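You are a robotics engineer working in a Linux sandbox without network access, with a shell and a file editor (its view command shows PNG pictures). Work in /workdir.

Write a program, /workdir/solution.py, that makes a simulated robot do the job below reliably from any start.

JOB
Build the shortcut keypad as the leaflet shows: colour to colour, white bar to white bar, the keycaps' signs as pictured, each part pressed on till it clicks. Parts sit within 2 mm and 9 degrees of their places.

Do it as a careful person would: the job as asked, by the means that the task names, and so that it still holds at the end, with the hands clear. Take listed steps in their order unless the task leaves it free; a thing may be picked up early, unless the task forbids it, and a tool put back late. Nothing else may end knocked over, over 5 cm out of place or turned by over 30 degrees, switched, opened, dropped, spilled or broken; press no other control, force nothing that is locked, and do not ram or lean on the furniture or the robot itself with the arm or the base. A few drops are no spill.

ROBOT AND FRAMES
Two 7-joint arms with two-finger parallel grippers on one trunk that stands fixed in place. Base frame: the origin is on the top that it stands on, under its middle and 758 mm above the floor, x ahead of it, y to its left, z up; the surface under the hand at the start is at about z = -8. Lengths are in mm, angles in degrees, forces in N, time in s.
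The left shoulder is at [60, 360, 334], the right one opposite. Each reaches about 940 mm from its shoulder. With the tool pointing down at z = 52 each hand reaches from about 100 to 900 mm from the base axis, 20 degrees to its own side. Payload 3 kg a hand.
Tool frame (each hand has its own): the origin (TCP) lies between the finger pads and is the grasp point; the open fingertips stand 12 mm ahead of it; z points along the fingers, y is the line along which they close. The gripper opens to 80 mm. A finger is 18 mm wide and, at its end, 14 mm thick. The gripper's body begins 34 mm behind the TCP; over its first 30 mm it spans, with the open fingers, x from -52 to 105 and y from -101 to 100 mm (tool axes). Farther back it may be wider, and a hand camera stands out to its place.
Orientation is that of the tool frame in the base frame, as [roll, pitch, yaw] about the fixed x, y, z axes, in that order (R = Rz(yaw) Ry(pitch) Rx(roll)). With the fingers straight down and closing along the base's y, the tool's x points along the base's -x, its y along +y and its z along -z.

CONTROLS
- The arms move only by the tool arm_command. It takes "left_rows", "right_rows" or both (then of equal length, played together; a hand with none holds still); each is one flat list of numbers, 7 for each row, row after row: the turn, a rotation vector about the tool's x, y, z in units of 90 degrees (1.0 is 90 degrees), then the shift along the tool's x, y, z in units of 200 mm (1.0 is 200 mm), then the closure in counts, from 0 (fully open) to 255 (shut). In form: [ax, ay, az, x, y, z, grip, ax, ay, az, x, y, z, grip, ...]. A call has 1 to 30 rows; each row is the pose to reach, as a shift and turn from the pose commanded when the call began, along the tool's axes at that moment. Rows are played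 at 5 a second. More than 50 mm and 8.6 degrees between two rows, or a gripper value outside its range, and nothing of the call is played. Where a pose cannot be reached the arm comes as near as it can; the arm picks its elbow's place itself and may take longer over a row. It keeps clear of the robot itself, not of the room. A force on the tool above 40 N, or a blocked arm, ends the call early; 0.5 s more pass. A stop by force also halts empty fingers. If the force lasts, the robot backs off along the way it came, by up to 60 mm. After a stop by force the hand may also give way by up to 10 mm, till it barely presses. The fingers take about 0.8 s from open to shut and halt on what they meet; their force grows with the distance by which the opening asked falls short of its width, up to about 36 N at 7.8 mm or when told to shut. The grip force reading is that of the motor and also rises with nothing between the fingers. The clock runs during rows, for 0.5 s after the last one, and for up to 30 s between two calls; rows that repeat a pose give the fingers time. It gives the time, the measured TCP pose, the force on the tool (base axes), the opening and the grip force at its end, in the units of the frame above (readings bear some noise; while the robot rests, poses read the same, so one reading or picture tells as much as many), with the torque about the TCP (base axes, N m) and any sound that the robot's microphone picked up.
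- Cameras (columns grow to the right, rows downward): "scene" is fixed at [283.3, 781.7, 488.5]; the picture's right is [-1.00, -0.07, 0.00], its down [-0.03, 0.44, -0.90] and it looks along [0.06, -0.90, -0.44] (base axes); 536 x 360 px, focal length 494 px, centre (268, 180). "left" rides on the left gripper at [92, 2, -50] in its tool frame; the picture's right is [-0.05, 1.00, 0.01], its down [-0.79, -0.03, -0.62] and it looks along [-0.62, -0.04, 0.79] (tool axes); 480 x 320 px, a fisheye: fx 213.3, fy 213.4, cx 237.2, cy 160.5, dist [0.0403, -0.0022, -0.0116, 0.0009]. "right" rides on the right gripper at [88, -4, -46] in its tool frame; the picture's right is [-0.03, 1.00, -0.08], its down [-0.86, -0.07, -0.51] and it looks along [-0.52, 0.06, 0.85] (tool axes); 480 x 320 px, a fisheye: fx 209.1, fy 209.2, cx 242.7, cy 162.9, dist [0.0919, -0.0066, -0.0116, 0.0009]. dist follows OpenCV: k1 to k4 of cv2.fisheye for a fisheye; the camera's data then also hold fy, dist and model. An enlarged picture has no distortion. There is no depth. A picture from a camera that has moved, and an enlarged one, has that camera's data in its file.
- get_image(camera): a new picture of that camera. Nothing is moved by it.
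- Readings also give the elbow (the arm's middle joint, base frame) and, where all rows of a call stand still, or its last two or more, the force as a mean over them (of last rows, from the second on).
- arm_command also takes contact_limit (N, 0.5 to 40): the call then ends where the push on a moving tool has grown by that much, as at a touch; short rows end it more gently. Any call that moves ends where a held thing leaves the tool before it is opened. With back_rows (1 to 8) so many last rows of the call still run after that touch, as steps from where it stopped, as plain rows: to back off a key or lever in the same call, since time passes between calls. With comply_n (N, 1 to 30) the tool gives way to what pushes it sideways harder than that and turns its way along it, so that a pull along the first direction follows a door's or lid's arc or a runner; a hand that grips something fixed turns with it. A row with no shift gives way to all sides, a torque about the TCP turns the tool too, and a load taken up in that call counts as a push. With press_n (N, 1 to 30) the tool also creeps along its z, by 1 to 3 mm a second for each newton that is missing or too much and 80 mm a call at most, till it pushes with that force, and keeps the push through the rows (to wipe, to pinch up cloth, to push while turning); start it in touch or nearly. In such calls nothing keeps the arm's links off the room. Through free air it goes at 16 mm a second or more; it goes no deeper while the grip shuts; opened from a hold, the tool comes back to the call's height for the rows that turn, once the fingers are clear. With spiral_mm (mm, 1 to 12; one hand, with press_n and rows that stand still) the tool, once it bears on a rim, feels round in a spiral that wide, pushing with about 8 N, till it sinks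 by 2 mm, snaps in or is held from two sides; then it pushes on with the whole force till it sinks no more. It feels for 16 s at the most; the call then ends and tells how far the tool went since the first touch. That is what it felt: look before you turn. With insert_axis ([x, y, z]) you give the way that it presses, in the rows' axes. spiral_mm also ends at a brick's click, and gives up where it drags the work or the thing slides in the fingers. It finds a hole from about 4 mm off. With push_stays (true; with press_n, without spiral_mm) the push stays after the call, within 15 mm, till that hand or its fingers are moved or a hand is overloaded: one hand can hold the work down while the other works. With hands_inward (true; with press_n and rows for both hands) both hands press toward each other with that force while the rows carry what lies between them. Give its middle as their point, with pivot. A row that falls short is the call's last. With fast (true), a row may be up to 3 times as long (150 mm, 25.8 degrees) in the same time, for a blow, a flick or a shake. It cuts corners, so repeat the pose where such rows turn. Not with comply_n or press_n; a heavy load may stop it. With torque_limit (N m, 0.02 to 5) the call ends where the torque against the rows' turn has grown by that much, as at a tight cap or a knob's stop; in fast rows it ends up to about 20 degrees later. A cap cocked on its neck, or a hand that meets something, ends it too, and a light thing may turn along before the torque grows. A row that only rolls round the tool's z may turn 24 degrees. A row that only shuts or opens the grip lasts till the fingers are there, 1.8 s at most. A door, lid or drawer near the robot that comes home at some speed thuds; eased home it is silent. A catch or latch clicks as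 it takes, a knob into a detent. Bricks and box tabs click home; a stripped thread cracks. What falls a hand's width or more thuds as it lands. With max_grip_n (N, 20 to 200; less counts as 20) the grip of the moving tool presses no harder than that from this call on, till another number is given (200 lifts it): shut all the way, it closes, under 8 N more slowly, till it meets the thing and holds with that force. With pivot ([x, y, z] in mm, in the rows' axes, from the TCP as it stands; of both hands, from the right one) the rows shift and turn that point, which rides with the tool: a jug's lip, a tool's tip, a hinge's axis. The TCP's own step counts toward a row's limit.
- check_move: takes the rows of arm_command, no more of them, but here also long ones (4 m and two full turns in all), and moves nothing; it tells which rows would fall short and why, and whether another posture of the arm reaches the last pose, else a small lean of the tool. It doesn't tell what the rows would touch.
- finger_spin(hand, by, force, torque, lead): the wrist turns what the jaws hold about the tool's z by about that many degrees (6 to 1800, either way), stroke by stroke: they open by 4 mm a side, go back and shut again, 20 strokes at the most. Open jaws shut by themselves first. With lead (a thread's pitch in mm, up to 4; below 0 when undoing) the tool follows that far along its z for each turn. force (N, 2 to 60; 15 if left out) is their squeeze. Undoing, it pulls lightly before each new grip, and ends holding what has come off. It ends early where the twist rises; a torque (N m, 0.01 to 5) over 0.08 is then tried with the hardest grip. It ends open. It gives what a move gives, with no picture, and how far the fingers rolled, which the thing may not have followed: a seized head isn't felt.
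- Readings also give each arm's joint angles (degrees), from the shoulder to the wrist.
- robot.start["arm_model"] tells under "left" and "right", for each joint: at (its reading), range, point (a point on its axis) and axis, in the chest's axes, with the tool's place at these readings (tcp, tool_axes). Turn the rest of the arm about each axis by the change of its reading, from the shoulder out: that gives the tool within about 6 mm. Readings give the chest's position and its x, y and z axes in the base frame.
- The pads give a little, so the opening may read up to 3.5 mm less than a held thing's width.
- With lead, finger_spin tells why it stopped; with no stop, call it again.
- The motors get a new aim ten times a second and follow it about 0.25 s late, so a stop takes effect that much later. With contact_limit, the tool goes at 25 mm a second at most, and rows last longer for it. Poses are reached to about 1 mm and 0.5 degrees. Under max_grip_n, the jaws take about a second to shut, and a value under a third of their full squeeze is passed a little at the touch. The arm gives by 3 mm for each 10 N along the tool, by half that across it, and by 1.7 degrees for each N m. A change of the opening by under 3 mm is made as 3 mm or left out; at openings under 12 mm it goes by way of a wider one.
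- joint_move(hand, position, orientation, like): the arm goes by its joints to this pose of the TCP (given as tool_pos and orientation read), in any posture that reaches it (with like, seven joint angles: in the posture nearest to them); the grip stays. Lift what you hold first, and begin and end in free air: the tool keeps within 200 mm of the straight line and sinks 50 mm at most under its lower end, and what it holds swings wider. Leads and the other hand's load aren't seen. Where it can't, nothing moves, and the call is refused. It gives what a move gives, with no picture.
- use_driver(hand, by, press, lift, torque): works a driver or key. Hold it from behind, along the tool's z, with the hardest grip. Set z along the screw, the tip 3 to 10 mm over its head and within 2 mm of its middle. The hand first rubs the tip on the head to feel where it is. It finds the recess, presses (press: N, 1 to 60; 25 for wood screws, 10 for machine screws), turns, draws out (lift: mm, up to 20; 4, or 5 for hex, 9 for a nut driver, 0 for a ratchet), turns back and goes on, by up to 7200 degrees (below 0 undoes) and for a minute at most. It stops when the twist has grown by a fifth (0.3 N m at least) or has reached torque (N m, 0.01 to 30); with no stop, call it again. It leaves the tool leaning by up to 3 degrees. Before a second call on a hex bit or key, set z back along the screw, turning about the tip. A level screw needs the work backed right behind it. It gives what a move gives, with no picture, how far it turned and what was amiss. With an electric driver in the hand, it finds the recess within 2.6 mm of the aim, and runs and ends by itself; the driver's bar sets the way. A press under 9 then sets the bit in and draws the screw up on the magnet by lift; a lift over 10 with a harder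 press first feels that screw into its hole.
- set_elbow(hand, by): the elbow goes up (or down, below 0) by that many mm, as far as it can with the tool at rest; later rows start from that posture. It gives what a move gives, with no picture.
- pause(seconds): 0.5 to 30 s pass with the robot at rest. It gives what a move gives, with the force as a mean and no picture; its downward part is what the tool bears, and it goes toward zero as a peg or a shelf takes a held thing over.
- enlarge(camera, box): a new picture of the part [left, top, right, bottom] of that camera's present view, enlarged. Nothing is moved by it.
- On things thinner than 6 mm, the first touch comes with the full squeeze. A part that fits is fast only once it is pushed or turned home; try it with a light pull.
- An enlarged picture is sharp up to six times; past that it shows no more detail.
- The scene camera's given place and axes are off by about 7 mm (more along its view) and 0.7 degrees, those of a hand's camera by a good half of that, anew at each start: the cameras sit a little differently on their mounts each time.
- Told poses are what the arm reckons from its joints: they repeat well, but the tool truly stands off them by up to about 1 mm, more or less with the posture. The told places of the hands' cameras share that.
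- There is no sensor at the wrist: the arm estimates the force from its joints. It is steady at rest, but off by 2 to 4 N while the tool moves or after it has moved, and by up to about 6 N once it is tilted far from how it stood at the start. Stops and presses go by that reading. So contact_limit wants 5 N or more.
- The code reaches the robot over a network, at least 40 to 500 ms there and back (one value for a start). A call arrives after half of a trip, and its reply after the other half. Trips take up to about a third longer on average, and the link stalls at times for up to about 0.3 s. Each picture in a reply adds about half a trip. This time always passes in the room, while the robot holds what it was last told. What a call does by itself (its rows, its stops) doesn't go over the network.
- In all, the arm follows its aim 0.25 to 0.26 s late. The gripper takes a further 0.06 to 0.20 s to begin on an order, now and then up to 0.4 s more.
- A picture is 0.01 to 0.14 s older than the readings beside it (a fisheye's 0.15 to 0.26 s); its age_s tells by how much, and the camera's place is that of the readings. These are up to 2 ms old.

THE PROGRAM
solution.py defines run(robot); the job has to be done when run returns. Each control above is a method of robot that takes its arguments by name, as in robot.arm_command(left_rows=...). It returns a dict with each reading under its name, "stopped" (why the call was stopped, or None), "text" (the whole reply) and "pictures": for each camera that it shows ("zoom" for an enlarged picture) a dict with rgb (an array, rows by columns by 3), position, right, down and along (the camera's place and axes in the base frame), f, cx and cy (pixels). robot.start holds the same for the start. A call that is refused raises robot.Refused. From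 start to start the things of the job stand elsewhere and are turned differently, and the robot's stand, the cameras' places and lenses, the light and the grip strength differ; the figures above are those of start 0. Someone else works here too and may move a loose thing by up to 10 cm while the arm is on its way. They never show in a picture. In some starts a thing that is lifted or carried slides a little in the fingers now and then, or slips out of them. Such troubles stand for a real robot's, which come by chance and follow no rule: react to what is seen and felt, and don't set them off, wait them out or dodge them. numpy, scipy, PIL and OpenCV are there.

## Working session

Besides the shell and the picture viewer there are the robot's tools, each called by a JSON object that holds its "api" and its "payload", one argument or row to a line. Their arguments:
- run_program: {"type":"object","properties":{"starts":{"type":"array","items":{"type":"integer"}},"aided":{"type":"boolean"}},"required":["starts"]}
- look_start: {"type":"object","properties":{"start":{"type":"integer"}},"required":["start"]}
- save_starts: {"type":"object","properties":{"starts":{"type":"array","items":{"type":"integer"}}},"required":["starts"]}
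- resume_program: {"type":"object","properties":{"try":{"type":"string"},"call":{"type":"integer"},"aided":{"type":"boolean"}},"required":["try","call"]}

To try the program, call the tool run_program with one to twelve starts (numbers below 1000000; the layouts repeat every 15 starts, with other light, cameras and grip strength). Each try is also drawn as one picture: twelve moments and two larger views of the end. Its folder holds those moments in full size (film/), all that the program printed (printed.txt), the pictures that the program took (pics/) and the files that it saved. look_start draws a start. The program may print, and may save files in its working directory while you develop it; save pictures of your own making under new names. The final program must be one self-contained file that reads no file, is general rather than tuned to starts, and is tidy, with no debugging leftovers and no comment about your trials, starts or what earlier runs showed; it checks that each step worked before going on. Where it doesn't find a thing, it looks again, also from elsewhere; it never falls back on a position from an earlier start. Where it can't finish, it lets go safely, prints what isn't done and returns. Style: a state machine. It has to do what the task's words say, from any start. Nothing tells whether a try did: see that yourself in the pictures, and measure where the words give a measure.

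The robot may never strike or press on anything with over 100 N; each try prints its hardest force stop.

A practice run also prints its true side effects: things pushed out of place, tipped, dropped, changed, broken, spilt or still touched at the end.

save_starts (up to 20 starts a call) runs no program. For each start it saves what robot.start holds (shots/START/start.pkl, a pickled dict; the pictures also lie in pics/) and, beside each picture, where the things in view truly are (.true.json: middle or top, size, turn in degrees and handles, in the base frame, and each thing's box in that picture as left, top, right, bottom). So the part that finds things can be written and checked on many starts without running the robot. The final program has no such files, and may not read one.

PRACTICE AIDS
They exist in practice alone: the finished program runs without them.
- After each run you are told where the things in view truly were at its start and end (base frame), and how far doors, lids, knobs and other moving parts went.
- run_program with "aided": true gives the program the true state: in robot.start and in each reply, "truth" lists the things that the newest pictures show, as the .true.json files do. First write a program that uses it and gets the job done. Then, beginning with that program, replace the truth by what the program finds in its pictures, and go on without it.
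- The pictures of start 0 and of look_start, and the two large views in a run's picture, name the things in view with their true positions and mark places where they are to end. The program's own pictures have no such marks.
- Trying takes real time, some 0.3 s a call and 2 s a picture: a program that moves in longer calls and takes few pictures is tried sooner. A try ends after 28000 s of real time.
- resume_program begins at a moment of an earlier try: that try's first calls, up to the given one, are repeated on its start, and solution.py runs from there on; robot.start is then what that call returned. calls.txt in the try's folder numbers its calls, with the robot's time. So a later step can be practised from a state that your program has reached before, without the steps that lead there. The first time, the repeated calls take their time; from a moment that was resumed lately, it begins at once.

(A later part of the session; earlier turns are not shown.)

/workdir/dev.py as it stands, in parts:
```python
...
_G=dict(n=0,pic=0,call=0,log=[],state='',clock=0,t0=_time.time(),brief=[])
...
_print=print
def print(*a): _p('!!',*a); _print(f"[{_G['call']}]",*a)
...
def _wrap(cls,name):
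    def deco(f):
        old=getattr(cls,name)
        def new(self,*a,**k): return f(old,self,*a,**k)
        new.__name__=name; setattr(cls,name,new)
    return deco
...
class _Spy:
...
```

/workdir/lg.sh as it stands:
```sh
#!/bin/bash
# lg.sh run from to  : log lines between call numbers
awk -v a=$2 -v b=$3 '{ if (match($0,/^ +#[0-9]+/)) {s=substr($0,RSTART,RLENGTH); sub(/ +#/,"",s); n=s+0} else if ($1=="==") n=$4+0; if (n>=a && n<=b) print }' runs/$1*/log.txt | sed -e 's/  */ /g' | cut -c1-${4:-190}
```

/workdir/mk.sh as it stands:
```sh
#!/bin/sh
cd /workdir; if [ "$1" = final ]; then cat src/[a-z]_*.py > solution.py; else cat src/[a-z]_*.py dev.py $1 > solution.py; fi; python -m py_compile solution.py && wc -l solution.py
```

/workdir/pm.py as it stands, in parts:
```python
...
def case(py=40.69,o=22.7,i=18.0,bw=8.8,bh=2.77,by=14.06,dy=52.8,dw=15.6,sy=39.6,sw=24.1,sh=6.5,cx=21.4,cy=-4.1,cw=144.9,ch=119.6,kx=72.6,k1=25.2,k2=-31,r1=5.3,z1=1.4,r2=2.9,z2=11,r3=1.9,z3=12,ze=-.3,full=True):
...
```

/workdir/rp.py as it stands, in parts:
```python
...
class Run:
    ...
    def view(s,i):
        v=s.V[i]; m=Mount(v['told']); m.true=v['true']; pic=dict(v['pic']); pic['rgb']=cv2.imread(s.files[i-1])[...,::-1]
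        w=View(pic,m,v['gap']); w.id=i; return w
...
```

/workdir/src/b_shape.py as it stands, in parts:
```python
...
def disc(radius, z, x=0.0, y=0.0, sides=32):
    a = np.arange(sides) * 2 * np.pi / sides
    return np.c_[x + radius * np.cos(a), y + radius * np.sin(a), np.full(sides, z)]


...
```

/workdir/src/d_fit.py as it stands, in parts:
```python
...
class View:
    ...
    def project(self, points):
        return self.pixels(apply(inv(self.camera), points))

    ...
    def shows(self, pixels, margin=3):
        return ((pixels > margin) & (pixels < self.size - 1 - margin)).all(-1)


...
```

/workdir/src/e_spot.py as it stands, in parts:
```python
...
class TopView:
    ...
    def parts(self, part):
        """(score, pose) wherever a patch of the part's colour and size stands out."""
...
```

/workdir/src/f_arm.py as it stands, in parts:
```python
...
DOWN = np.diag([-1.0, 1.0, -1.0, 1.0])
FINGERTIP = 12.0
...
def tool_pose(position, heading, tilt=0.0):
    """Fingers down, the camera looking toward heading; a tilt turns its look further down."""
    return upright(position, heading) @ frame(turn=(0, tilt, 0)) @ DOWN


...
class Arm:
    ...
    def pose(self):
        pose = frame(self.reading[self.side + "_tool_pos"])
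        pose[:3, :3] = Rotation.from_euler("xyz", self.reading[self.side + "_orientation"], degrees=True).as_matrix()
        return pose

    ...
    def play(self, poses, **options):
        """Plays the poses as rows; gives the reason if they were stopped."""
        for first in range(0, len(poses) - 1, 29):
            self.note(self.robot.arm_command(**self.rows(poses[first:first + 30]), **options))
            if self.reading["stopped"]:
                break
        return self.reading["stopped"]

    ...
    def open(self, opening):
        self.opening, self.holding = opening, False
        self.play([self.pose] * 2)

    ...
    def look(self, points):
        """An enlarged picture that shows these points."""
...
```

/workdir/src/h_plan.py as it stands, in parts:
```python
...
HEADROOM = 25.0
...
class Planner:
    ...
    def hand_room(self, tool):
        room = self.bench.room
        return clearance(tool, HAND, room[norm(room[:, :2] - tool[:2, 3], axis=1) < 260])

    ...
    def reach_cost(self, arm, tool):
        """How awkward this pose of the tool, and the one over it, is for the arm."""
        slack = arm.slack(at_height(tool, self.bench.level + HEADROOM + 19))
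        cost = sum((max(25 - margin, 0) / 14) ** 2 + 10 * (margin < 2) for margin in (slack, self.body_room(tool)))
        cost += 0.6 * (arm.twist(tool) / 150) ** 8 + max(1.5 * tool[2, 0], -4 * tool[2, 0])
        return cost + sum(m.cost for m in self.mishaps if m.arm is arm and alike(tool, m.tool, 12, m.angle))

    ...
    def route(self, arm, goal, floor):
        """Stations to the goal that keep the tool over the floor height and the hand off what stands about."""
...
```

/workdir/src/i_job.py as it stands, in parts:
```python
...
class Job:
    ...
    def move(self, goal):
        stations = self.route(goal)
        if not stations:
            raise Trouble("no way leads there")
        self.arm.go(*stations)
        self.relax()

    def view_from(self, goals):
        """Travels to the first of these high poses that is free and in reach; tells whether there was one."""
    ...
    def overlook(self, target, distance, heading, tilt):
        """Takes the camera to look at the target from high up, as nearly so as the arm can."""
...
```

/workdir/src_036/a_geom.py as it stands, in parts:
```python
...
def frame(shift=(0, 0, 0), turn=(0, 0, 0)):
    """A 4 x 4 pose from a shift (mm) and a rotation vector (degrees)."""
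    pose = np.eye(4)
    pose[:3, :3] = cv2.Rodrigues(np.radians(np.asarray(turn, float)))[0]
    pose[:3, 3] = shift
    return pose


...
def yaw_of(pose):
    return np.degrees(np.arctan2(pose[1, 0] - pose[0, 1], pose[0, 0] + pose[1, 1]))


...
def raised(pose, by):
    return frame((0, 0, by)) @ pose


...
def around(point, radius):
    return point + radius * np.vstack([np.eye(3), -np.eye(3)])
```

View /workdir/v/a.png

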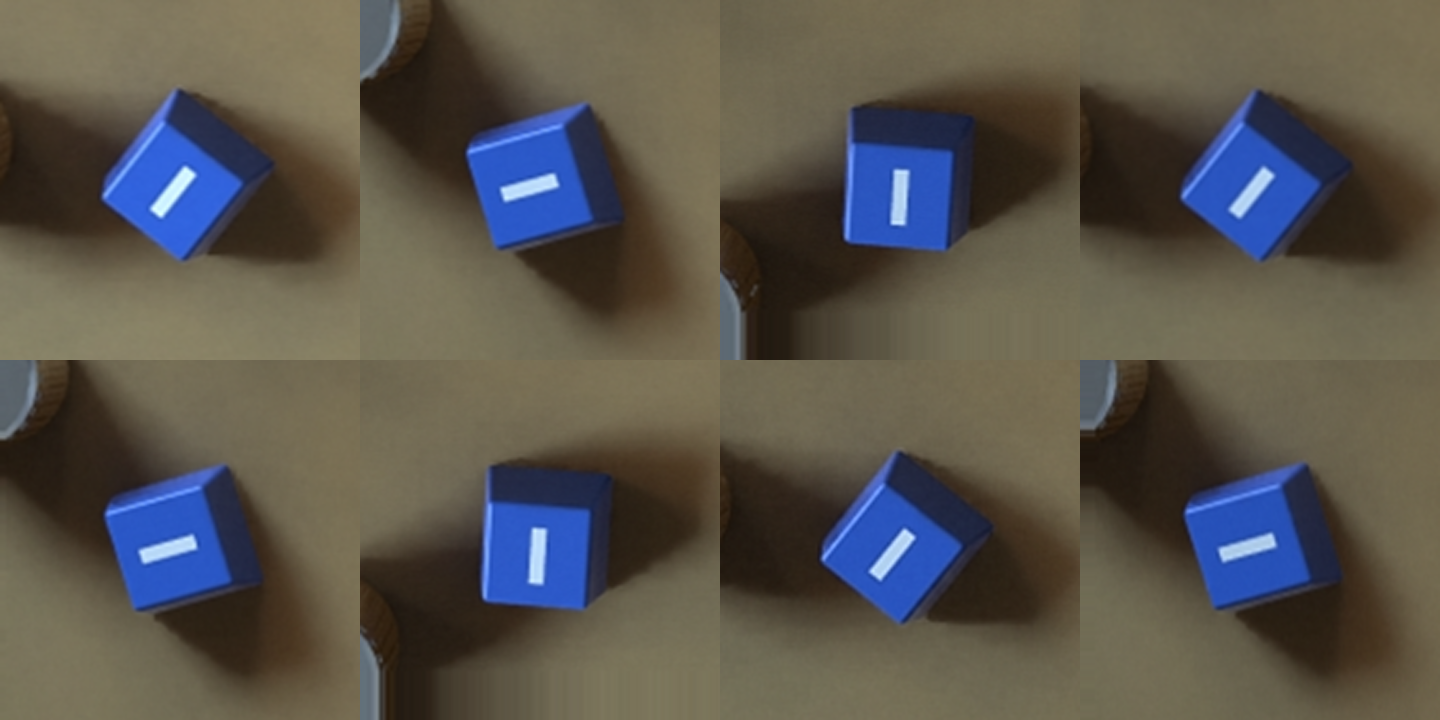

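```bash
cd /workdir && cat > x7.py <<'E'
PATIENCE=16
_D=dict(done=set(),rng=None,data=[])
_old_getattr=_Spy.__getattr__
def _ga(s,n):
    f=_old_getattr(s,n)
    def g(**k):
        r=f(**k)
        if r.get('truth'): _D['truth']=r['truth']
        return r
    return g
_Spy.__getattr__=_ga
@_wrap(Job,'carry')
def _(old,self):
    b,arm,part=self.bench,self.arm,self.plan.part; i=b.parts.index(part)
    if _D['rng'] is None: _D['rng']=np.random.default_rng(int(abs(b.case.pose[0,3])*100))
    rng=_D['rng']
    for _k in range(20):
        place=arm.pose[:3,3]+rng.choice([0,0,rng.uniform(0.1,1)])*(self.goal()-arm.pose)[:3,3]
        goal=tool_pose((*place[:2],b.level+rng.uniform(70,100)),yaw_of(arm.pose@DOWN)+(_k>2)*rng.uniform(-90,90),rng.uniform(40,62))
        if self.route(goal): break
    self.move(goal); arm.open(arm.gap+12); arm.play([arm.pose]*3)
    part.seated=True; part.found=False; self.gripped=None; self.rounds=self.surveys=0
    return self.choose
@_wrap(Job,'finish')
def _(old,self):
    b,arm=self.bench,self.arm
    part=next((p for p in b.parts if not p.seated),None)
    if part is not None and not arm.holding:
        part.seated=True; part.found=False; self.rounds=self.surveys=0; return self.choose
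    _G['state']='data'
    def rec(kind,name,view): _D['data'].append(dict(kind=kind,name=name,view=view.id,truth=_D['truth'])); _pickle.dump(dict(data=_D['data'],size=b.size,level=b.level,case=b.case.pose,paints=b.paints),open('data.pkl','wb'))
    centre=(b.parts[1].expected+b.centre(b.case))/2; centre[2]=b.level
    for h in (0,35,-35):
        self.overlook(centre,380,h,28)
        self.robot.get_image(camera=arm.side); truth=_D['truth']
        rec('top','',arm.look(disc(200,b.level,*centre[:2])))
        things=[t for t in truth if any(w in t['name'] for w in('switch','keycap','knob','display'))]
        views=[]
        for t in things:
            c=np.array(t['centre'],float)
            if not any(v.shows(v.project(around(c,20))).all() for v in views):
                views.append(arm.look(around(c+np.clip(centre-c,-35,35),80))); rec('survey','',views[-1])
    _print([(t['name'],t.get('tilt')) for t in things])
    rng=_D['rng']
    for t in things:
        if (t.get('tilt') or 0)<8: continue
        c=np.array(t['centre'],float); arm.opening=26
        for k in range(2):
            goal=min((tool_pose((*c[:2],b.level+HEADROOM+FINGERTIP),h+rng.uniform(0,30),(0,-12)[k]) for h in range(0,360,30)),key=lambda g:self.planner.reach_cost(arm,g)+rng.uniform(0,1.5)+99*(self.planner.hand_room(g)<20))
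            try:
                if not k and self.view_from(raised(goal,50)@frame((-a,0,0)) for a in (50,25,0)): rec('far',t['name'],arm.look(around(c,38+10*(t['name']=='display'))))
                self.move(goal); rec('near',t['name'],arm.look(around(c,20+10*('display' in t['name']))))
            except Trouble as e: _print(e)
    return old(self)
E
./mk.sh x7.py; cat shots/0/*left*.true.json 2>/dev/null | head -c 900; ls shots/0 shots/0/pics
```

```text
1985 solution.py
shots/0:
pics
start.pkl

shots/0/pics:
000_left.json
000_left.png
000_left.true.json
000_right.json
000_right.png
000_right.true.json
000_scene.json
000_scene.png
000_scene.true.json
```

```bash
cd /workdir && python -c "
import json
d=json.load(open('shots/0/pics/000_scene.true.json'))
print(type(d)); 
for t in (d if isinstance(d,list) else d.get('things',d)): print(t)
" | cut -c1-260; grep -n truth *.py | grep -v solution | head
```

```text
<class 'dict'>
{'name': 'keypad case', 'centre': [241.0, 143.0, 8.0], 'size': [147.0, 121.0, 32.0], 'yaw': -107.0, 'tilt': 0, 'foot_top_z': [-8.0, 24.0], 'box': [266, 251, 366, 332]}
{'name': 'red key switch', 'centre': [150.0, -74.0, 23.0], 'size': [15.0, 15.0, 15.0], 'yaw': -109.0, 'tilt': 0, 'foot_top_z': [15.0, 30.0], 'box': [359, 206, 368, 215]}
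{'name': 'red keycap', 'centre': [281.0, -14.0, 21.0], 'size': [18.0, 18.0, 11.0], 'yaw': -119.0, 'tilt': 0, 'foot_top_z': [15.0, 26.0], 'box': [288, 219, 301, 230]}
{'name': 'green key switch', 'centre': [193.0, -131.0, 23.0], 'size': [15.0, 15.0, 15.0], 'yaw': 162.0, 'tilt': 0, 'foot_top_z': [15.0, 30.0], 'box': [334, 191, 343, 200]}
{'name': 'green keycap', 'centre': [155.0, -26.0, 21.0], 'size': [18.0, 18.0, 11.0], 'yaw': -110.0, 'tilt': 0, 'foot_top_z': [15.0, 26.0], 'box': [357, 218, 369, 229]}
{'name': 'yellow key switch', 'centre': [260.0, -55.0, 23.0], 'size': [15.0, 15.0, 15.0], 'yaw': 73.0, 'tilt': 0, 'foot_top_z': [15.0, 30.0], 'box': [301, 208, 311, 218]}
{'name': 'yellow keycap', 'centre': [202.0, -90.0, 21.0], 'size': [18.0, 18.0, 11.0], 'yaw': -6.0, 'tilt': 0, 'foot_top_z': [15.0, 26.0], 'box': [331, 201, 340, 211]}
{'name': 'blue key switch', 'centre': [132.0, -131.0, 23.0], 'size': [15.0, 15.0, 15.0], 'yaw': 36.0, 'tilt': 0, 'foot_top_z': [15.0, 30.0], 'box': [364, 192, 375, 201]}
{'name': 'blue keycap', 'centre': [236.0, -111.0, 21.0], 'size': [18.0, 18.0, 11.0], 'yaw': -83.0, 'tilt': 0, 'foot_top_z': [15.0, 26.0], 'box': [313, 196, 323, 205]}
{'name': 'orange key switch', 'centre': [168.0, 9.0, 23.0], 'size': [15.0, 15.0, 15.0], 'yaw': 7.0, 'tilt': 0, 'foot_top_z': [15.0, 30.0], 'box': [353, 228, 364, 237]}
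{'name': 'orange keycap', 'centre': [206.0, -48.0, 21.0], 'size': [18.0, 18.0, 11.0], 'yaw': -53.0, 'tilt': 0, 'foot_top_z': [15.0, 26.0], 'box': [328, 211, 341, 222]}
{'name': 'purple key switch', 'centre': [223.0, -13.0, 23.0], 'size': [15.0, 15.0, 15.0], 'yaw': 19.0, 'tilt': 0, 'foot_top_z': [15.0, 30.0], 'box': [321, 220, 332, 230]}
{'name': 'purple keycap', 'centre': [251.0, -152.0, 21.0], 'size': [18.0, 18.0, 11.0], 'yaw': -170.0, 'tilt': 0, 'foot_top_z': [15.0, 26.0], 'box': [305, 187, 315, 195]}
{'name': 'volume knob', 'centre': [132.0, -166.0, 23.0], 'size': [21.0, 21.0, 16.0], 'yaw': 83.0, 'tilt': 0, 'foot_top_z': [15.0, 31.0], 'box': [362, 183, 373, 194]}
{'name': 'volume knob', 'centre': [176.0, -199.0, 23.0], 'size': [21.0, 21.0, 16.0], 'yaw': -13.0, 'tilt': 0, 'foot_top_z': [15.0, 31.0], 'box': [340, 176, 350, 186]}
{'name': 'display', 'centre': [242.0, -206.0, 22.0], 'size': [41.0, 20.0, 15.0], 'yaw': 84.0, 'tilt': 0, 'foot_top_z': [15.0, 30.0], 'box': [309, 172, 320, 184]}
exp1.py:37:        kn=[t for t in r.get('truth',[]) if t['name']=='volume knob']
exp1.py:38:        for t in r.get('truth',[]): T[t['name']]=t
exp1.py:87:        p,q=B.settle([v1,v2],part,p,[3,3,3,.05,.05,10 if part.kind!='knob' else .01]); print('   both',show(p),q,'truth',t['centre'],t['yaw'],t['foot_top_z'])
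lib0.py:40:def truth(r):
lib0.py:42:    for t in r['truth']:
survey.py:6:        for t in r['truth']:
t17.py:3:def truth(s):
t17.py:18:    T=truth(int(d.split('start')[1]))
t23.py:4:    r=Run(d[5:]); T=[c for n,c in truth(int(d.split('start')[1])) if 'knob' in n]
t24.py:4:    T=[c for n,c in truth(int(d.split('start')[1])) if 'knob' in n]
```

{"api": "run_program", "payload": {
  "starts": [16,17,20,22,23],
  "aided": true
}}

```text
start 16: the program ran to its end; ended at 680 s after 1520 calls; force stops 0; side effects: kp cap5 was dropped, not set down; picture: runs/039_start16/film.png
truly, at the start (base frame, mm): keypad case middle [321.0, -156.0, 6.0], turned 20.0 degrees; red key switch middle [341.0, -360.0, 21.0], turned 16.0 degrees; red keycap middle [396.0, -362.0, 19.0], turned -97.0 degrees; green key switch middle [354.0, -411.0, 21.0], turned -8.0 degrees; green keycap middle [343.0, -321.0, 19.0], turned 154.0 degrees; yellow key switch middle [385.0, -315.0, 21.0], turned 143.0 degrees; yellow keycap middle [332.0, -452.0, 19.0], turned 9.0 degrees; blue key switch middle [415.0, -388.0, 21.0], turned 40.0 degrees; blue keycap middle [432.0, -417.0, 19.0], turned 1.0 degrees; orange key switch middle [382.0, -431.0, 21.0], turned 39.0 degrees; orange keycap middle [289.0, -376.0, 19.0], turned -13.0 degrees; purple key switch middle [285.0, -345.0, 21.0], turned 8.0 degrees; purple keycap middle [319.0, -399.0, 19.0], turned -16.0 degrees; volume knob middle [316.0, -510.0, 21.0], turned 77.0 degrees; volume knob middle [394.0, -488.0, 21.0], turned 37.0 degrees; display middle [432.0, -472.0, 21.0], turned 107.0 degrees
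truly, at the end (base frame, mm): keypad case middle [321.0, -156.0, 6.0], turned 20.0 degrees; red key switch middle [329.0, -319.0, 21.0], turned 38.0 degrees; red keycap middle [385.0, -245.0, -2.0], turned 73.0 degrees; green key switch middle [173.0, -385.0, -2.0], turned -93.0 degrees; green keycap middle [465.0, -276.0, -2.0], turned 28.0 degrees; yellow key switch middle [387.0, -316.0, 21.0], turned 144.0 degrees; yellow keycap middle [305.0, -482.0, 21.0], turned 21.0 degrees; blue key switch middle [428.0, -387.0, 22.0], turned 40.0 degrees; blue keycap middle [307.0, -354.0, 19.0], turned 139.0 degrees; orange key switch middle [386.0, -435.0, 21.0], turned 124.0 degrees; orange keycap middle [295.0, -432.0, 19.0], turned 86.0 degrees; purple key switch middle [266.0, -347.0, 21.0], turned 1.0 degrees; purple keycap middle [300.0, -454.0, 19.0], turned 91.0 degrees; volume knob middle [196.0, -611.0, -2.0], turned -17.0 degrees; volume knob middle [283.0, -563.0, 1.0], turned 28.0 degrees; display middle [421.0, -443.0, 24.0], turned -69.0 degrees
[136] Setback in approach: no way leads there
[320] Setback in change_arm: no view from above is in reach
[379] Setback in change_arm: no view from above is in reach
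[438] Setback in change_arm: no view from above is in reach
[497] Setback in change_arm: no view from above is in reach
[556] Setback in change_arm: no view from above is in reach
[615] Setback in change_arm: no view from above is in reach
[674] Setback in change_arm: no view from above is in reach
[733] Setback in change_arm: no view from above is in reach
[1099] Setback in grip: the way down to the green keycap is blocked
[1279] Setback in grip: the way down to the blue keycap is blocked
[1305] Setback in grip: the way down to the knob is blocked
[1315] Setback in grip: the way down to the knob is blocked
[('red key switch', 0), ('red keycap', 98), ('green key switch', 0), ('green keycap', 98), ('yellow key switch', 90), ('yellow keycap', 98), ('blue key switch', 77), ('blue keycap', 0), ('orange key switch', 90), ('orange keycap', 180), ('purple key switch', 0), ('purple keycap', 180), ('volume knob', 180), ('volume knob', 90), ('display', 171)]
[1520] The keypad is built.
['calibrate', 'survey'] pics 123 real 819

start 17: the program ran to its end; ended at 668 s after 576 calls; force stops 0; side effects: none; picture: runs/039_start17/film.png
truly, at the start (base frame, mm): keypad case middle [318.0, 139.0, 8.0], turned 113.0 degrees; red key switch middle [266.0, -127.0, 23.0], turned 80.0 degrees; red keycap middle [347.0, -78.0, 21.0], turned -24.0 degrees; green key switch middle [348.0, -38.0, 23.0], turned 23.0 degrees; green keycap middle [240.0, -27.0, 21.0], turned 101.0 degrees; yellow key switch middle [285.0, 1.0, 23.0], turned 1.0 degrees; yellow keycap middle [288.0, -159.0, 21.0], turned -83.0 degrees; blue key switch middle [241.0, 17.0, 23.0], turned 83.0 degrees; blue keycap middle [250.0, -71.0, 21.0], turned 130.0 degrees; orange key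 switch middle [348.0, 5.0, 23.0], turned -41.0 degrees; orange keycap middle [230.0, -125.0, 21.0], turned -90.0 degrees; purple key switch middle [285.0, -50.0, 23.0], turned -157.0 degrees; purple keycap middle [297.0, -94.0, 21.0], turned 147.0 degrees; volume knob middle [325.0, -134.0, 23.0], turned -13.0 degrees; volume knob middle [231.0, -161.0, 23.0], turned -87.0 degrees; display middle [332.0, -177.0, 22.0], turned 86.0 degrees
truly, at the end (base frame, mm): 
[152] Setback in grip: the way down to the purple switch is blocked
[163] Setback in grip: the way down to the purple switch is blocked
[174] Setback in grip: the way down to the purple switch is blocked
[207] Setback in approach: the orange switch is not where it was
[279] Setback in grip: the way down to the green keycap is blocked
[('red key switch', 0), ('red keycap', 98), ('green key switch', 90), ('green keycap', 180), ('yellow key switch', 0), ('yellow keycap', 98), ('blue key switch', 90), ('blue keycap', 0), ('orange key switch', 90), ('orange keycap', 44), ('purple key switch', 136), ('purple keycap', 98), ('volume knob', 0), ('volume knob', 0), ('display', 180)]
no way leads there
no way leads there
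[576] The keypad is built.
['calibrate', 'survey', 'survey'] pics 125 real 655

start 20: the program ran to its end; ended at 705 s after 592 calls; force stops 0; side effects: kp knob0 was dropped, not set down; picture: runs/039_start20/film.png
truly, at the start (base frame, mm): keypad case middle [258.0, 177.0, 14.0], turned -107.0 degrees; red key switch middle [238.0, -47.0, 29.0], turned 45.0 degrees; red keycap middle [341.0, -19.0, 27.0], turned 15.0 degrees; green key switch middle [244.0, -79.0, 29.0], turned 34.0 degrees; green keycap middle [310.0, -42.0, 27.0], turned -118.0 degrees; yellow key switch middle [311.0, 5.0, 29.0], turned 115.0 degrees; yellow keycap middle [350.0, -102.0, 27.0], turned -172.0 degrees; blue key switch middle [271.0, 63.0, 29.0], turned 57.0 degrees; blue keycap middle [297.0, -94.0, 27.0], turned -96.0 degrees; orange key switch middle [321.0, 42.0, 29.0], turned -139.0 degrees; orange keycap middle [347.0, -69.0, 27.0], turned 94.0 degrees; purple key switch middle [247.0, 0.0, 29.0], turned 152.0 degrees; purple keycap middle [370.0, 26.0, 27.0], turned 126.0 degrees; volume knob middle [227.0, -144.0, 29.0], turned 171.0 degrees; volume knob middle [286.0, -136.0, 29.0], turned -16.0 degrees; display middle [318.0, -156.0, 29.0], turned 76.0 degrees
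truly, at the end (base frame, mm): keypad case middle [258.0, 177.0, 14.0], turned -107.0 degrees; red key switch middle [222.0, -23.0, 28.0], turned 98.0 degrees; red keycap middle [473.0, -120.0, 6.0], turned -8.0 degrees; green key switch middle [278.0, -80.0, 28.0], turned -128.0 degrees; green keycap middle [227.0, -66.0, 29.0], turned 163.0 degrees; yellow key switch middle [312.0, 6.0, 29.0], turned 114.0 degrees; yellow keycap middle [468.0, -75.0, 3.0], turned -172.0 degrees; blue key switch middle [162.0, 171.0, 5.0], turned -136.0 degrees; blue keycap middle [332.0, -84.0, 27.0], turned 25.0 degrees; orange key switch middle [364.0, 166.0, 5.0], turned 20.0 degrees; orange keycap middle [211.0, 83.0, 3.0], turned -5.0 degrees; purple key switch middle [266.0, 37.0, 29.0], turned 152.0 degrees; purple keycap middle [350.0, 113.0, 6.0], turned -171.0 degrees; volume knob middle [206.0, -181.0, 6.0], turned 130.0 degrees; volume knob middle [249.0, -192.0, 8.0], turned -6.0 degrees; display middle [461.0, -139.0, 5.0], turned 173.0 degrees
[119] Setback in approach: no way leads there
[224] Setback in grip: the way down to the blue switch is blocked
[306] Setback in grip: the way down to the red keycap is blocked
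[('red key switch', 136), ('red keycap', 98), ('green key switch', 136), ('green keycap', 98), ('yellow key switch', 90), ('yellow keycap', 180), ('blue key switch', 90), ('blue keycap', 180), ('orange key switch', 90), ('orange keycap', 180), ('purple key switch', 0), ('purple keycap', 98), ('volume knob', 180), ('volume knob', 87), ('display', 37)]
stopped in row 10 (right hand): the arm was blocked (forearm on something outside); the commanded pose is now the measured one
[592] The keypad is built.
['calibrate', 'survey'] pics 121 real 674

start 22: the program ran to its end; ended at 690 s after 687 calls; force stops 0; side effects: kp cap4 was dropped, not set down; picture: runs/039_start22/film.png
truly, at the start (base frame, mm): keypad case middle [237.0, 97.0, 14.0], turned -164.0 degrees; red key switch middle [325.0, -141.0, 29.0], turned 19.0 degrees; red keycap middle [306.0, -51.0, 27.0], turned -160.0 degrees; green key switch middle [187.0, -86.0, 29.0], turned 179.0 degrees; green keycap middle [267.0, -27.0, 27.0], turned 56.0 degrees; yellow key switch middle [271.0, -149.0, 29.0], turned 28.0 degrees; yellow keycap middle [238.0, -58.0, 27.0], turned 161.0 degrees; blue key switch middle [219.0, -169.0, 29.0], turned 103.0 degrees; blue keycap middle [198.0, -127.0, 27.0], turned 10.0 degrees; orange key switch middle [295.0, -106.0, 29.0], turned 35.0 degrees; orange keycap middle [175.0, -25.0, 27.0], turned 11.0 degrees; purple key switch middle [230.0, -23.0, 29.0], turned 45.0 degrees; purple keycap middle [255.0, -118.0, 27.0], turned -92.0 degrees; volume knob middle [215.0, -208.0, 29.0], turned -33.0 degrees; volume knob middle [262.0, -191.0, 29.0], turned -165.0 degrees; display middle [307.0, -188.0, 28.0], turned 104.0 degrees
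truly, at the end (base frame, mm): keypad case middle [237.0, 97.0, 14.0], turned -164.0 degrees; red key switch middle [366.0, -81.0, 5.0], turned 20.0 degrees; red keycap middle [383.0, -51.0, 4.0], turned -105.0 degrees; green key switch middle [184.0, -106.0, 28.0], turned -171.0 degrees; green keycap middle [236.0, -109.0, 29.0], turned 110.0 degrees; yellow key switch middle [46.0, -51.0, 6.0], turned -98.0 degrees; yellow keycap middle [405.0, 29.0, 6.0], turned 24.0 degrees; blue key switch middle [267.0, -57.0, 29.0], turned 46.0 degrees; blue keycap middle [235.0, -148.0, 29.0], turned -91.0 degrees; orange key switch middle [275.0, 33.0, 6.0], turned 30.0 degrees; orange keycap middle [268.0, 17.0, 4.0], turned 102.0 degrees; purple key switch middle [202.0, 17.0, 6.0], turned -163.0 degrees; purple keycap middle [177.0, 11.0, 6.0], turned 66.0 degrees; volume knob middle [264.0, -80.0, 31.0], turned 101.0 degrees; volume knob middle [237.0, 16.0, 8.0], turned 111.0 degrees; display middle [358.0, 56.0, 6.0], turned 111.0 degrees
[260] Setback in grip: the way down to the green keycap is blocked
[313] Setback in grip: the way down to the purple keycap is blocked
[357] Setback in grip: the way down to the blue keycap is blocked
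[368] Setback in grip: the way down to the blue keycap is blocked
[('red key switch', 136), ('red keycap', 0), ('green key switch', 136), ('green keycap', 98), ('yellow key switch', 0), ('yellow keycap', 98), ('blue key switch', 90), ('blue keycap', 98), ('orange key switch', 77), ('orange keycap', 180), ('purple key switch', 90), ('purple keycap', 98), ('volume knob', 86), ('volume knob', 90), ('display', 0)]
[687] The keypad is built.
['calibrate', 'survey'] pics 123 real 712

start 23: the program ran to its end; ended at 617 s after 629 calls; force stops 0; side effects: kp cap5 was dropped, not set down; picture: runs/039_start23/film.png
truly, at the start (base frame, mm): keypad case middle [333.0, 96.0, 8.0], turned 19.0 degrees; red key switch middle [216.0, -218.0, 23.0], turned -14.0 degrees; red keycap middle [315.0, -116.0, 21.0], turned -61.0 degrees; green key switch middle [247.0, -200.0, 23.0], turned 131.0 degrees; green keycap middle [220.0, -168.0, 21.0], turned 148.0 degrees; yellow key switch middle [278.0, -130.0, 23.0], turned -50.0 degrees; yellow keycap middle [255.0, -245.0, 21.0], turned 22.0 degrees; blue key switch middle [245.0, -49.0, 23.0], turned 166.0 degrees; blue keycap middle [318.0, -155.0, 21.0], turned -47.0 degrees; orange key switch middle [265.0, -97.0, 23.0], turned -34.0 degrees; orange keycap middle [237.0, -80.0, 21.0], turned 86.0 degrees; purple key switch middle [311.0, -76.0, 23.0], turned 21.0 degrees; purple keycap middle [224.0, -133.0, 21.0], turned -41.0 degrees; volume knob middle [356.0, -82.0, 23.0], turned -59.0 degrees; volume knob middle [329.0, -196.0, 23.0], turned -121.0 degrees; display middle [305.0, -244.0, 23.0], turned 76.0 degrees
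truly, at the end (base frame, mm): keypad case middle [333.0, 96.0, 8.0], turned 19.0 degrees; red key switch middle [231.0, -1.0, 0.0], turned -15.0 degrees; red keycap middle [259.0, -116.0, 23.0], turned 94.0 degrees; green key switch middle [197.0, -150.0, 23.0], turned -15.0 degrees; green keycap middle [142.0, -97.0, -2.0], turned -133.0 degrees; yellow key switch middle [276.0, -130.0, 23.0], turned -47.0 degrees; yellow keycap middle [402.0, -37.0, 1.0], turned 120.0 degrees; blue key switch middle [301.0, -15.0, 0.0], turned -142.0 degrees; blue keycap middle [196.0, -181.0, 23.0], turned 77.0 degrees; orange key switch middle [284.0, -96.0, 22.0], turned -62.0 degrees; orange keycap middle [79.0, -116.0, -2.0], turned -82.0 degrees; purple key switch middle [306.0, -31.0, 0.0], turned -23.0 degrees; purple keycap middle [304.0, 55.0, 19.0], turned 126.0 degrees; volume knob middle [437.0, 51.0, 0.0], turned -25.0 degrees; volume knob middle [446.0, -83.0, 0.0], turned -73.0 degrees; display middle [277.0, -237.0, 25.0], turned 77.0 degrees
[188] Setback in grip: the way down to the orange switch is blocked
[236] Setback in grip: the way down to the yellow keycap is blocked
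[248] Setback in grip: the way down to the yellow keycap is blocked
[258] Setback in grip: the way down to the yellow keycap is blocked
[271] Setback in grip: the way down to the yellow keycap is blocked
[387] Setback in grip: the way down to the orange keycap is blocked
[('red key switch', 0), ('red keycap', 98), ('green key switch', 0), ('green keycap', 0), ('yellow key switch', 90), ('yellow keycap', 98), ('blue key switch', 136), ('blue keycap', 98), ('orange key switch', 136), ('orange keycap', 180), ('purple key switch', 90), ('purple keycap', 98), ('volume knob', 180), ('volume knob', 180), ('display', 90)]
[629] The keypad is built.
['calibrate', 'survey'] pics 137 real 642
```

```bash
cd /workdir && ./lg.sh 039_start16 105 140 230 | head -70; echo ....; ./lg.sh 039_start16 235 275 230 | head -60
```

```text
== grip call 105 t=128 real=150 right yellow switch
 CENTRE 0.6 [ 384.81 -314.89 32.53] calls 0 first [0.09 0.29] left [0.09 0.29]
 #107 10r {'contact_limit': 8} [384.8, -314.5, 32.2] F [-0.6, 0.2, 1.3] gap 24.6 
 #108 2r [384.8, -314.5, 32.2] F [-0.6, 0.2, 1.5] gap 14.0 
 #109 3r [384.7, -314.6, 55.7] F [-0.2, 0.1, 1.6] gap 14.0 
 #112 11r [384.5, -313.8, 98.4] F [1.3, -1.4, 0.8] gap 14.0 
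 #113 2r [384.5, -313.8, 98.3] F [1.2, -1.4, 0.9] gap 26.0 
 #114 3r [384.5, -313.8, 98.3] F [1.3, -1.4, 0.9] gap 26.0 
== approach call 114 t=138 real=162 right green switch
 PLAN cost 0.0 right yaw 0 rest None grasp 0/0 twist -44 radius 299 hand 99 fingers [24.08 9.13]
 #117 4r [407.5, -311.8, 105.8] F [-0.3, -1.5, 2.0] gap 26.0 
 check: right hand would fall short: row 5, 6, 7, 8, 9, 10, 11, 12, 13, 14, 15, 16, 17, 18, 19, 20 (row 5: joint 6, 7 at its end (1 is at the shoulder); short by 3.0 mm and 6.0 degrees; another posture of the
 check: right hand would fall short: row 5, 6, 7, 8, 9, 10, 11, 12, 13, 14, 15, 16, 17, 18, 19 (row 5: joint 6, 7 at its end (1 is at the shoulder); short by 3.0 mm and 5.0 degrees; another posture of the arm
 check: right hand would fall short: row 5, 6, 7, 8, 9, 10, 11, 12, 13, 14, 15, 16, 17, 18 (row 5: joint 6, 7 at its end (1 is at the shoulder); short by 2.0 mm and 4.0 degrees; another posture of the arm rea
 check: right hand would fall short: row 6, 7, 8, 9, 10, 11, 12, 13, 14, 15, 16 (row 6: joint 6, 7 at its end (1 is at the shoulder); short by 4.0 mm and 9.0 degrees; another posture of the arm reaches the la
 check: right hand would fall short: row 6, 7, 8, 9, 10, 11, 12, 13, 14, 15, 16, 17, 18, 19, 20, 21 (row 6: joint 6, 7 at its end (1 is at the shoulder); short by 2.0 mm and 5.0 degrees; another posture of th
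 check: right hand would fall short: row 6, 7, 8, 9, 10, 11, 12, 13, 14, 15, 16, 17, 18, 19, 20, 21, 22 (row 6: joint 6, 7 at its end (1 is at the shoulder); short by 2.0 mm and 8.0 degrees; another posture o
 check: right hand would fall short: row 3, 4, 5 (row 3: joint 4, 6 at its end (1 is at the shoulder); short by 29.0 mm and 1.0 degrees; another posture of the arm reaches the last pose)
 check: right hand would fall short: row 7, 8, 9, 10, 11, 12, 13, 14, 15, 16, 17, 18, 19, 20, 21 (row 7: joint 6, 7 at its end (1 is at the shoulder); short by 3.0 mm and 6.0 degrees; another posture of the a
 check: right hand would fall short: row 4, 5, 6, 7, 8, 9, 10, 11, 12, 13 (row 4: joint 6, 7 at its end (1 is at the shoulder); short by 1.0 mm and 7.0 degrees; another posture of the arm reaches the last pos
 check: right hand would fall short: row 4, 5, 6, 7, 8, 9, 10, 11, 12, 13, 14 (row 4: joint 6, 7 at its end (1 is at the shoulder); short by 1.0 mm and 3.0 degrees; another posture of the arm reaches the last
 check: right hand would fall short: row 2, 3, 4 (row 2: joint 4, 6 at its end (1 is at the shoulder); short by 5.0 mm and 0.0 degrees; another posture of the arm reaches the last pose)
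 check: right hand would fall short: row 4, 5, 6, 7, 8, 9, 10, 11, 12, 13, 14, 15 (row 4: joint 6, 7 at its end (1 is at the shoulder); short by 5.0 mm and 8.0 degrees; another posture of the arm reaches the 
 check: right hand would fall short: row 5, 6, 7, 8, 9, 10, 11, 12, 13, 14, 15, 16, 17 (row 5: joint 6, 7 at its end (1 is at the shoulder); short by 1.0 mm and 15.0 degrees; another posture of the arm reache
 check: right hand would fall short: row 4, 5, 6, 7, 8, 9, 10, 11, 12, 13, 14, 15, 16, 17 (row 4: joint 6, 7 at its end (1 is at the shoulder); short by 2.0 mm and 9.0 degrees; another posture of the arm reac
 check: right hand would fall short: row 4, 5, 7, 8, 9, 10, 11, 12, 13, 14, 15, 16, 17, 18 (row 4: joint 4, 6 at its end (1 is at the shoulder); short by 32.0 mm and 0.0 degrees; another posture of the arm re
 check: right hand would fall short: row 3, 4, 5, 6, 7, 8, 9, 10, 11, 12, 13, 14, 15, 16, 17, 18, 19, 20 (row 3: joint 6, 7 at its end (1 is at the shoulder); short by 21.0 mm and 0.0 degrees; another posture
 check: right hand would fall short: row 3, 4, 5, 6, 7, 8, 9, 10, 11, 12, 13, 14, 15, 16, 17, 18, 19, 20, 21, 22 (row 3: joint 6, 7 at its end (1 is at the shoulder); short by 21.0 mm and 0.0 degrees; another
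 check: right hand would fall short: row 3, 4, 5, 6, 7, 8, 9, 10, 11, 12, 13, 14, 15, 16, 17, 18, 19, 20, 21, 22 (row 3: joint 6, 7 at its end (1 is at the shoulder); short by 56.0 mm and 0.0 degrees; another
 check: right hand would fall short: row 3, 4, 5, 6, 7, 8, 9, 10, 11, 12, 13, 14, 15, 16, 17, 18, 19, 20, 21, 22, 23 (row 3: joint 6, 7 at its end (1 is at the shoulder); short by 21.0 mm and 0.0 degrees; ano
!! Setback in approach: no way leads there
== recover call 136 t=140 real=168 right green switch
 #137 2r [407.5, -311.8, 105.8] F [-0.3, -1.5, 1.9] gap 23.0 
== approach call 137 t=142 real=169 right green switch
 PLAN cost 1.1 right yaw 0 rest None grasp 0/0 twist 46 radius 299 hand 99 fingers [19.08 2.24]
 #140 4r [407.6, -311.8, 105.8] F [-0.2, -1.4, 2.0] gap 23.0 
....
 #236 13r [333.2, -310.0, 101.5] F [0.1, 1.5, 3.1] gap 14.1 
 #237 joint_move [ 91 30 -25 174 78 -33 -147] [91.9, -136.0, 570.0] 
 #238 2r [333.2, -310.0, 101.5] F [0.1, 1.5, 3.1] gap 26.1 
 #239 3r [333.2, -310.0, 101.5] F [0.1, 1.5, 3.1] gap 26.1 
== approach call 239 t=170 real=211 right red switch
 PLAN cost 0.0 right yaw 0 rest None grasp 0/0 twist 61 radius 281 hand 99 fingers [24.08 16.25]
 #242 6r [404.3, -296.5, 105.6] F [-1.3, 0.3, 2.0] gap 26.1 [ 95 36 -40 164 74 -25 -155]
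 #245 11r [326.8, -311.9, 97.6] F [-1.9, 0.7, 0.0] gap 23.1 [ -55 28 78 156 120 -33 -209]
 #246 joint_move [ -54 28 78 156 120 -33 -209] [220.8, -447.0, 604.2] 
 find_loose v31 red switch q=0.99 [ 340.65 -359.67 14.18][ 0. 0. 16.2] d [-0.39 0.55 -2.5 ][ 0. 0. -0.1] hue 0.06 tilt 0 under 3.6
 #249 6r [339.7, -359.5, 47.4] F [0.8, -0.8, 1.0] gap 23.1 [ -47 30 61 156 104 -27 -203]
 #250 joint_move [ -47 30 61 156 104 -27 -203] [244.9, -455.0, 586.1] 
 find_loose v32 red switch q=0.98 [ 340.3 -359.73 14.18][ 0. 0. 16.3] d [-0.35 0.03 -0. ][0. 0. 0.1] hue 0.05 tilt 0 under 3.6
== grip call 251 t=181 real=220 right red switch
 #253 3r [340.5, -359.6, 47.3] F [-0.2, 1.2, 0.9] gap 23.1 
 CENTRE 0.6 [ 340.3 -359.73 32.53] calls 1 first [-0.6 0.23] left [0.2 0.13]
 #254 10r {'contact_limit': 8} [340.1, -359.5, 32.9] F [-1.7, 0.4, 1.9] gap 23.1 
 #255 2r [340.1, -359.6, 32.9] F [-1.8, 0.5, 2.1] gap 14.1 
 #256 3r [340.0, -359.5, 55.5] F [-0.3, -1.4, 1.0] gap 14.1 
 #259 9r [339.9, -359.8, 90.8] F [-0.2, 0.9, 1.6] gap 14.1 
 #260 joint_move [ 73 38 -28 148 134 -33 -193] [171.0, -129.0, 537.0] 
 #261 2r [339.9, -359.8, 90.8] F [-0.2, 1.0, 1.6] gap 26.1 
 #262 3r [339.9, -359.8, 90.8] F [-0.1, 1.1, 1.6] gap 26.1 
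== change_arm call 262 t=194 real=235 right purple switch
 check: right hand would fall short: row 3 (row 3: joint 6, 7 at its end (1 is at the shoulder); short by 13.0 mm and 1.0 degrees; another posture of the arm reaches the last pose)
 check: right hand would fall short: row 2, 3 (row 2: joint 6, 7 at its end (1 is at the shoulder); short by 17.0 mm and 0.0 degrees; another posture of the arm reaches the last pose)
 check: right hand would fall short: row 2, 3, 4 (row 2: joint 6, 7 at its end (1 is at the shoulder); short by 34.0 mm and 0.0 degrees; another posture of the arm reaches the last pose)
 check: right hand would fall short: row 1, 2, 3, 4 (row 1: joint 6, 7 at its end (1 is at the shoulder); short by 7.0 mm and 0.0 degrees; another posture of the arm reaches the last pose)
 check: right hand would fall short: row 1, 2, 3, 4, 5, 6, 7, 8, 9, 10, 11, 12, 13, 14 (row 1: joint 6, 7 at its end (1 is at the shoulder); short by 6.0 mm and 3.0 degrees; another posture of the arm reaches
 check: right hand would fall short: row 1, 2, 3, 4, 5, 6, 7, 8, 9, 10, 11, 12, 13, 14 (row 1: joint 6, 7 at its end (1 is at the shoulder); short by 9.0 mm and 3.0 degrees; another posture of the arm reaches
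 check: right hand would fall short: row 1, 2, 3, 4, 5, 6, 7, 8, 9, 10, 11, 12, 13, 14 (row 1: joint 6, 7 at its end (1 is at the shoulder); short by 4.0 mm and 3.0 degrees; another posture of the arm reaches
 check: right hand would fall short: row 1, 2, 3, 4, 5, 6, 7, 8, 9, 10, 11, 12, 13, 14 (row 1: joint 6, 7 at its end (1 is at the shoulder); short by 7.0 mm and 3.0 degrees; another posture of the arm reaches
 check: right hand would fall short: row 1, 2, 3, 4, 5, 6, 7, 8, 9, 10, 11, 12, 13, 14 (row 1: joint 6, 7 at its end (1 is at the shoulder); short by 10.0 mm and 3.0 degrees; another posture of the arm reache
 check: right hand would fall short: row 1, 2, 3, 4, 5, 6, 7, 8, 9, 10, 11, 12, 13, 14 (row 1: joint 6, 7 at its end (1 is at the shoulder); short by 5.0 mm and 3.0 degrees; another posture of the arm reaches
 check: right hand would fall short: row 1, 2, 3, 4, 5, 6, 7, 8, 9, 10, 11, 12, 13, 14 (row 1: joint 6, 7 at its end (1 is at the shoulder); short by 7.0 mm and 3.0 degrees; another posture of the arm reaches
 check: right hand would fall short: row 1, 2, 3, 4, 5, 6, 7, 8, 9, 10, 11, 12, 13, 14 (row 1: joint 6, 7 at its end (1 is at the shoulder); short by 9.0 mm and 3.0 degrees; another posture of the arm reaches
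 check: right hand would fall short: row 1, 2, 3, 4, 5, 6, 7, 8, 9, 10, 11, 12, 13, 14 (row 1: joint 6, 7 at its end (1 is at the shoulder); short by 5.0 mm and 3.0 degrees; another posture of the arm reaches
 check: right hand would fall short: row 1, 2, 3, 4, 5, 6, 7, 8, 9, 10, 11, 12, 13, 14 (row 1: joint 6, 7 at its end (1 is at the shoulder); short by 8.0 mm and 3.0 degrees; another posture of the arm reaches
 check: right hand would fall short: row 1, 2, 3, 4, 5, 6, 7, 8, 9, 10, 11, 12, 13, 14 (row 1: joint 6, 7 at its end (1 is at the shoulder); short by 11.0 mm and 4.0 degrees; another posture of the arm reache
 check: right hand would fall short: row 1, 2, 3, 4, 5, 6, 7, 8, 9, 10, 11, 12, 13, 14 (row 1: joint 6, 7 at its end (1 is at the shoulder); short by 6.0 mm and 3.0 degrees; another posture of the arm reaches
 check: right hand would fall short: row 1, 2, 3, 4, 5, 6, 7, 8, 9, 10, 11, 12, 13, 14 (row 1: joint 6, 7 at its end (1 is at the shoulder); short by 8.0 mm and 3.0 degrees; another posture of the arm reaches
 check: right hand would fall short: row 1, 2, 3, 4, 5, 6, 7, 8, 9, 10, 11, 12, 13, 14 (row 1: joint 6, 7 at its end (1 is at the shoulder); short by 10.0 mm and 4.0 degrees; another posture of the arm reache
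 check: right hand would fall short: row 1, 2, 3, 4, 5, 6, 7, 8, 9, 10, 11, 12, 13, 14 (row 1: joint 6, 7 at its end (1 is at the shoulder); short by 6.0 mm and 3.0 degrees; another posture of the arm reaches
 check: right hand would fall short: row 1, 2, 3, 4, 5, 6, 7, 8, 9, 10, 11, 12, 13, 14 (row 1: joint 6, 7 at its end (1 is at the shoulder); short by 10.0 mm and 3.0 degrees; another posture of the arm reache
 check: right hand would fall short: row 1, 2, 3, 4, 5, 6, 7, 8, 9, 10, 11, 12, 13, 14 (row 1: joint 6, 7 at its end (1 is at the shoulder); short by 12.0 mm and 4.0 degrees; another posture of the arm reache
 check: right hand would fall short: row 1, 2, 3, 4, 5, 6, 7, 8, 9, 10, 11, 12, 13, 14 (row 1: joint 6, 7 at its end (1 is at the shoulder); short by 7.0 mm and 3.0 degrees; another posture of the arm reaches
 check: right hand would fall short: row 1, 2, 3, 4, 5, 6, 7, 8, 9, 10, 11 (row 1: joint 6, 7 at its end (1 is at the shoulder); short by 8.0 mm and 3.0 degrees; another posture of the arm reaches the last po
 check: right hand would fall short: row 1, 2, 3, 4, 5, 6, 7, 8, 9, 10, 11 (row 1: joint 6, 7 at its end (1 is at the shoulder); short by 12.0 mm and 3.0 degrees; another posture of the arm reaches the last p
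 check: right hand would fall short: row 1, 2, 3, 4, 5, 6, 7, 8, 9, 10, 11 (row 1: joint 6, 7 at its end (1 is at the shoulder); short by 5.0 mm and 3.0 degrees; another posture of the arm reaches the last po
 check: right hand would fall short: row 1, 2, 3, 4, 5, 6, 7, 8, 9, 10, 11 (row 1: joint 6, 7 at its end (1 is at the shoulder); short by 10.0 mm and 4.0 degrees; another posture of the arm reaches the last p
 check: right hand would fall short: row 1, 2, 3, 4, 5, 6, 7, 8, 9, 10, 11 (row 1: joint 6, 7 at its end (1 is at the shoulder); short by 14.0 mm and 4.0 degrees; another posture of the arm reaches the last p
 check: right hand would fall short: row 1, 2, 3, 4, 5, 6, 7, 8, 9, 10, 11 (row 1: joint 6, 7 at its end (1 is at the shoulder); short by 7.0 mm and 3.0 degrees; another posture of the arm reaches the last po
 check: right hand would fall short: row 1, 2, 3, 4, 5, 6, 7, 8, 9, 10, 11 (row 1: joint 6, 7 at its end (1 is at the shoulder); short by 10.0 mm and 3.0 degrees; another posture of the arm reaches the last p
 check: right hand would fall short: row 1, 2, 3, 4, 5, 6, 7, 8, 9, 10, 11 (row 1: joint 6, 7 at its end (1 is at the shoulder); short by 12.0 mm and 4.0 degrees; another posture of the arm reaches the last p
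 check: right hand would fall short: row 1, 2, 3, 4, 5, 6, 7, 8, 9, 10, 11 (row 1: joint 6, 7 at its end (1 is at the shoulder); short by 6.0 mm and 3.0 degrees; another posture of the arm reaches the last po
 check: right hand would fall short: row 1, 2, 3, 4, 5, 6, 7, 8, 9, 10, 11 (row 1: joint 6, 7 at its end (1 is at the shoulder); short by 12.0 mm and 4.0 degrees; another posture of the arm reaches the last p
 check: right hand would fall short: row 1, 2, 3, 4, 5, 6, 7, 8, 9, 10, 11 (row 1: joint 6, 7 at its end (1 is at the shoulder); short by 15.0 mm and 4.0 degrees; another posture of the arm reaches the last p
 check: right hand would fall short: row 1, 2, 3, 4, 5, 6, 7, 8, 9, 10, 11 (row 1: joint 6, 7 at its end (1 is at the shoulder); short by 8.0 mm and 3.0 degrees; another posture of the arm reaches the last po
 check: right hand would fall short: row 1, 2, 3, 4, 5, 6, 7, 8, 9, 10, 11 (row 1: joint 6, 7 at its end (1 is at the shoulder); short by 11.0 mm and 3.0 degrees; another posture of the arm reaches the last p
 check: right hand would fall short: row 1, 2, 3, 4, 5, 6, 7, 8, 9, 10, 11 (row 1: joint 6, 7 at its end (1 is at the shoulder); short by 14.0 mm and 4.0 degrees; another posture of the arm reaches the last p
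```

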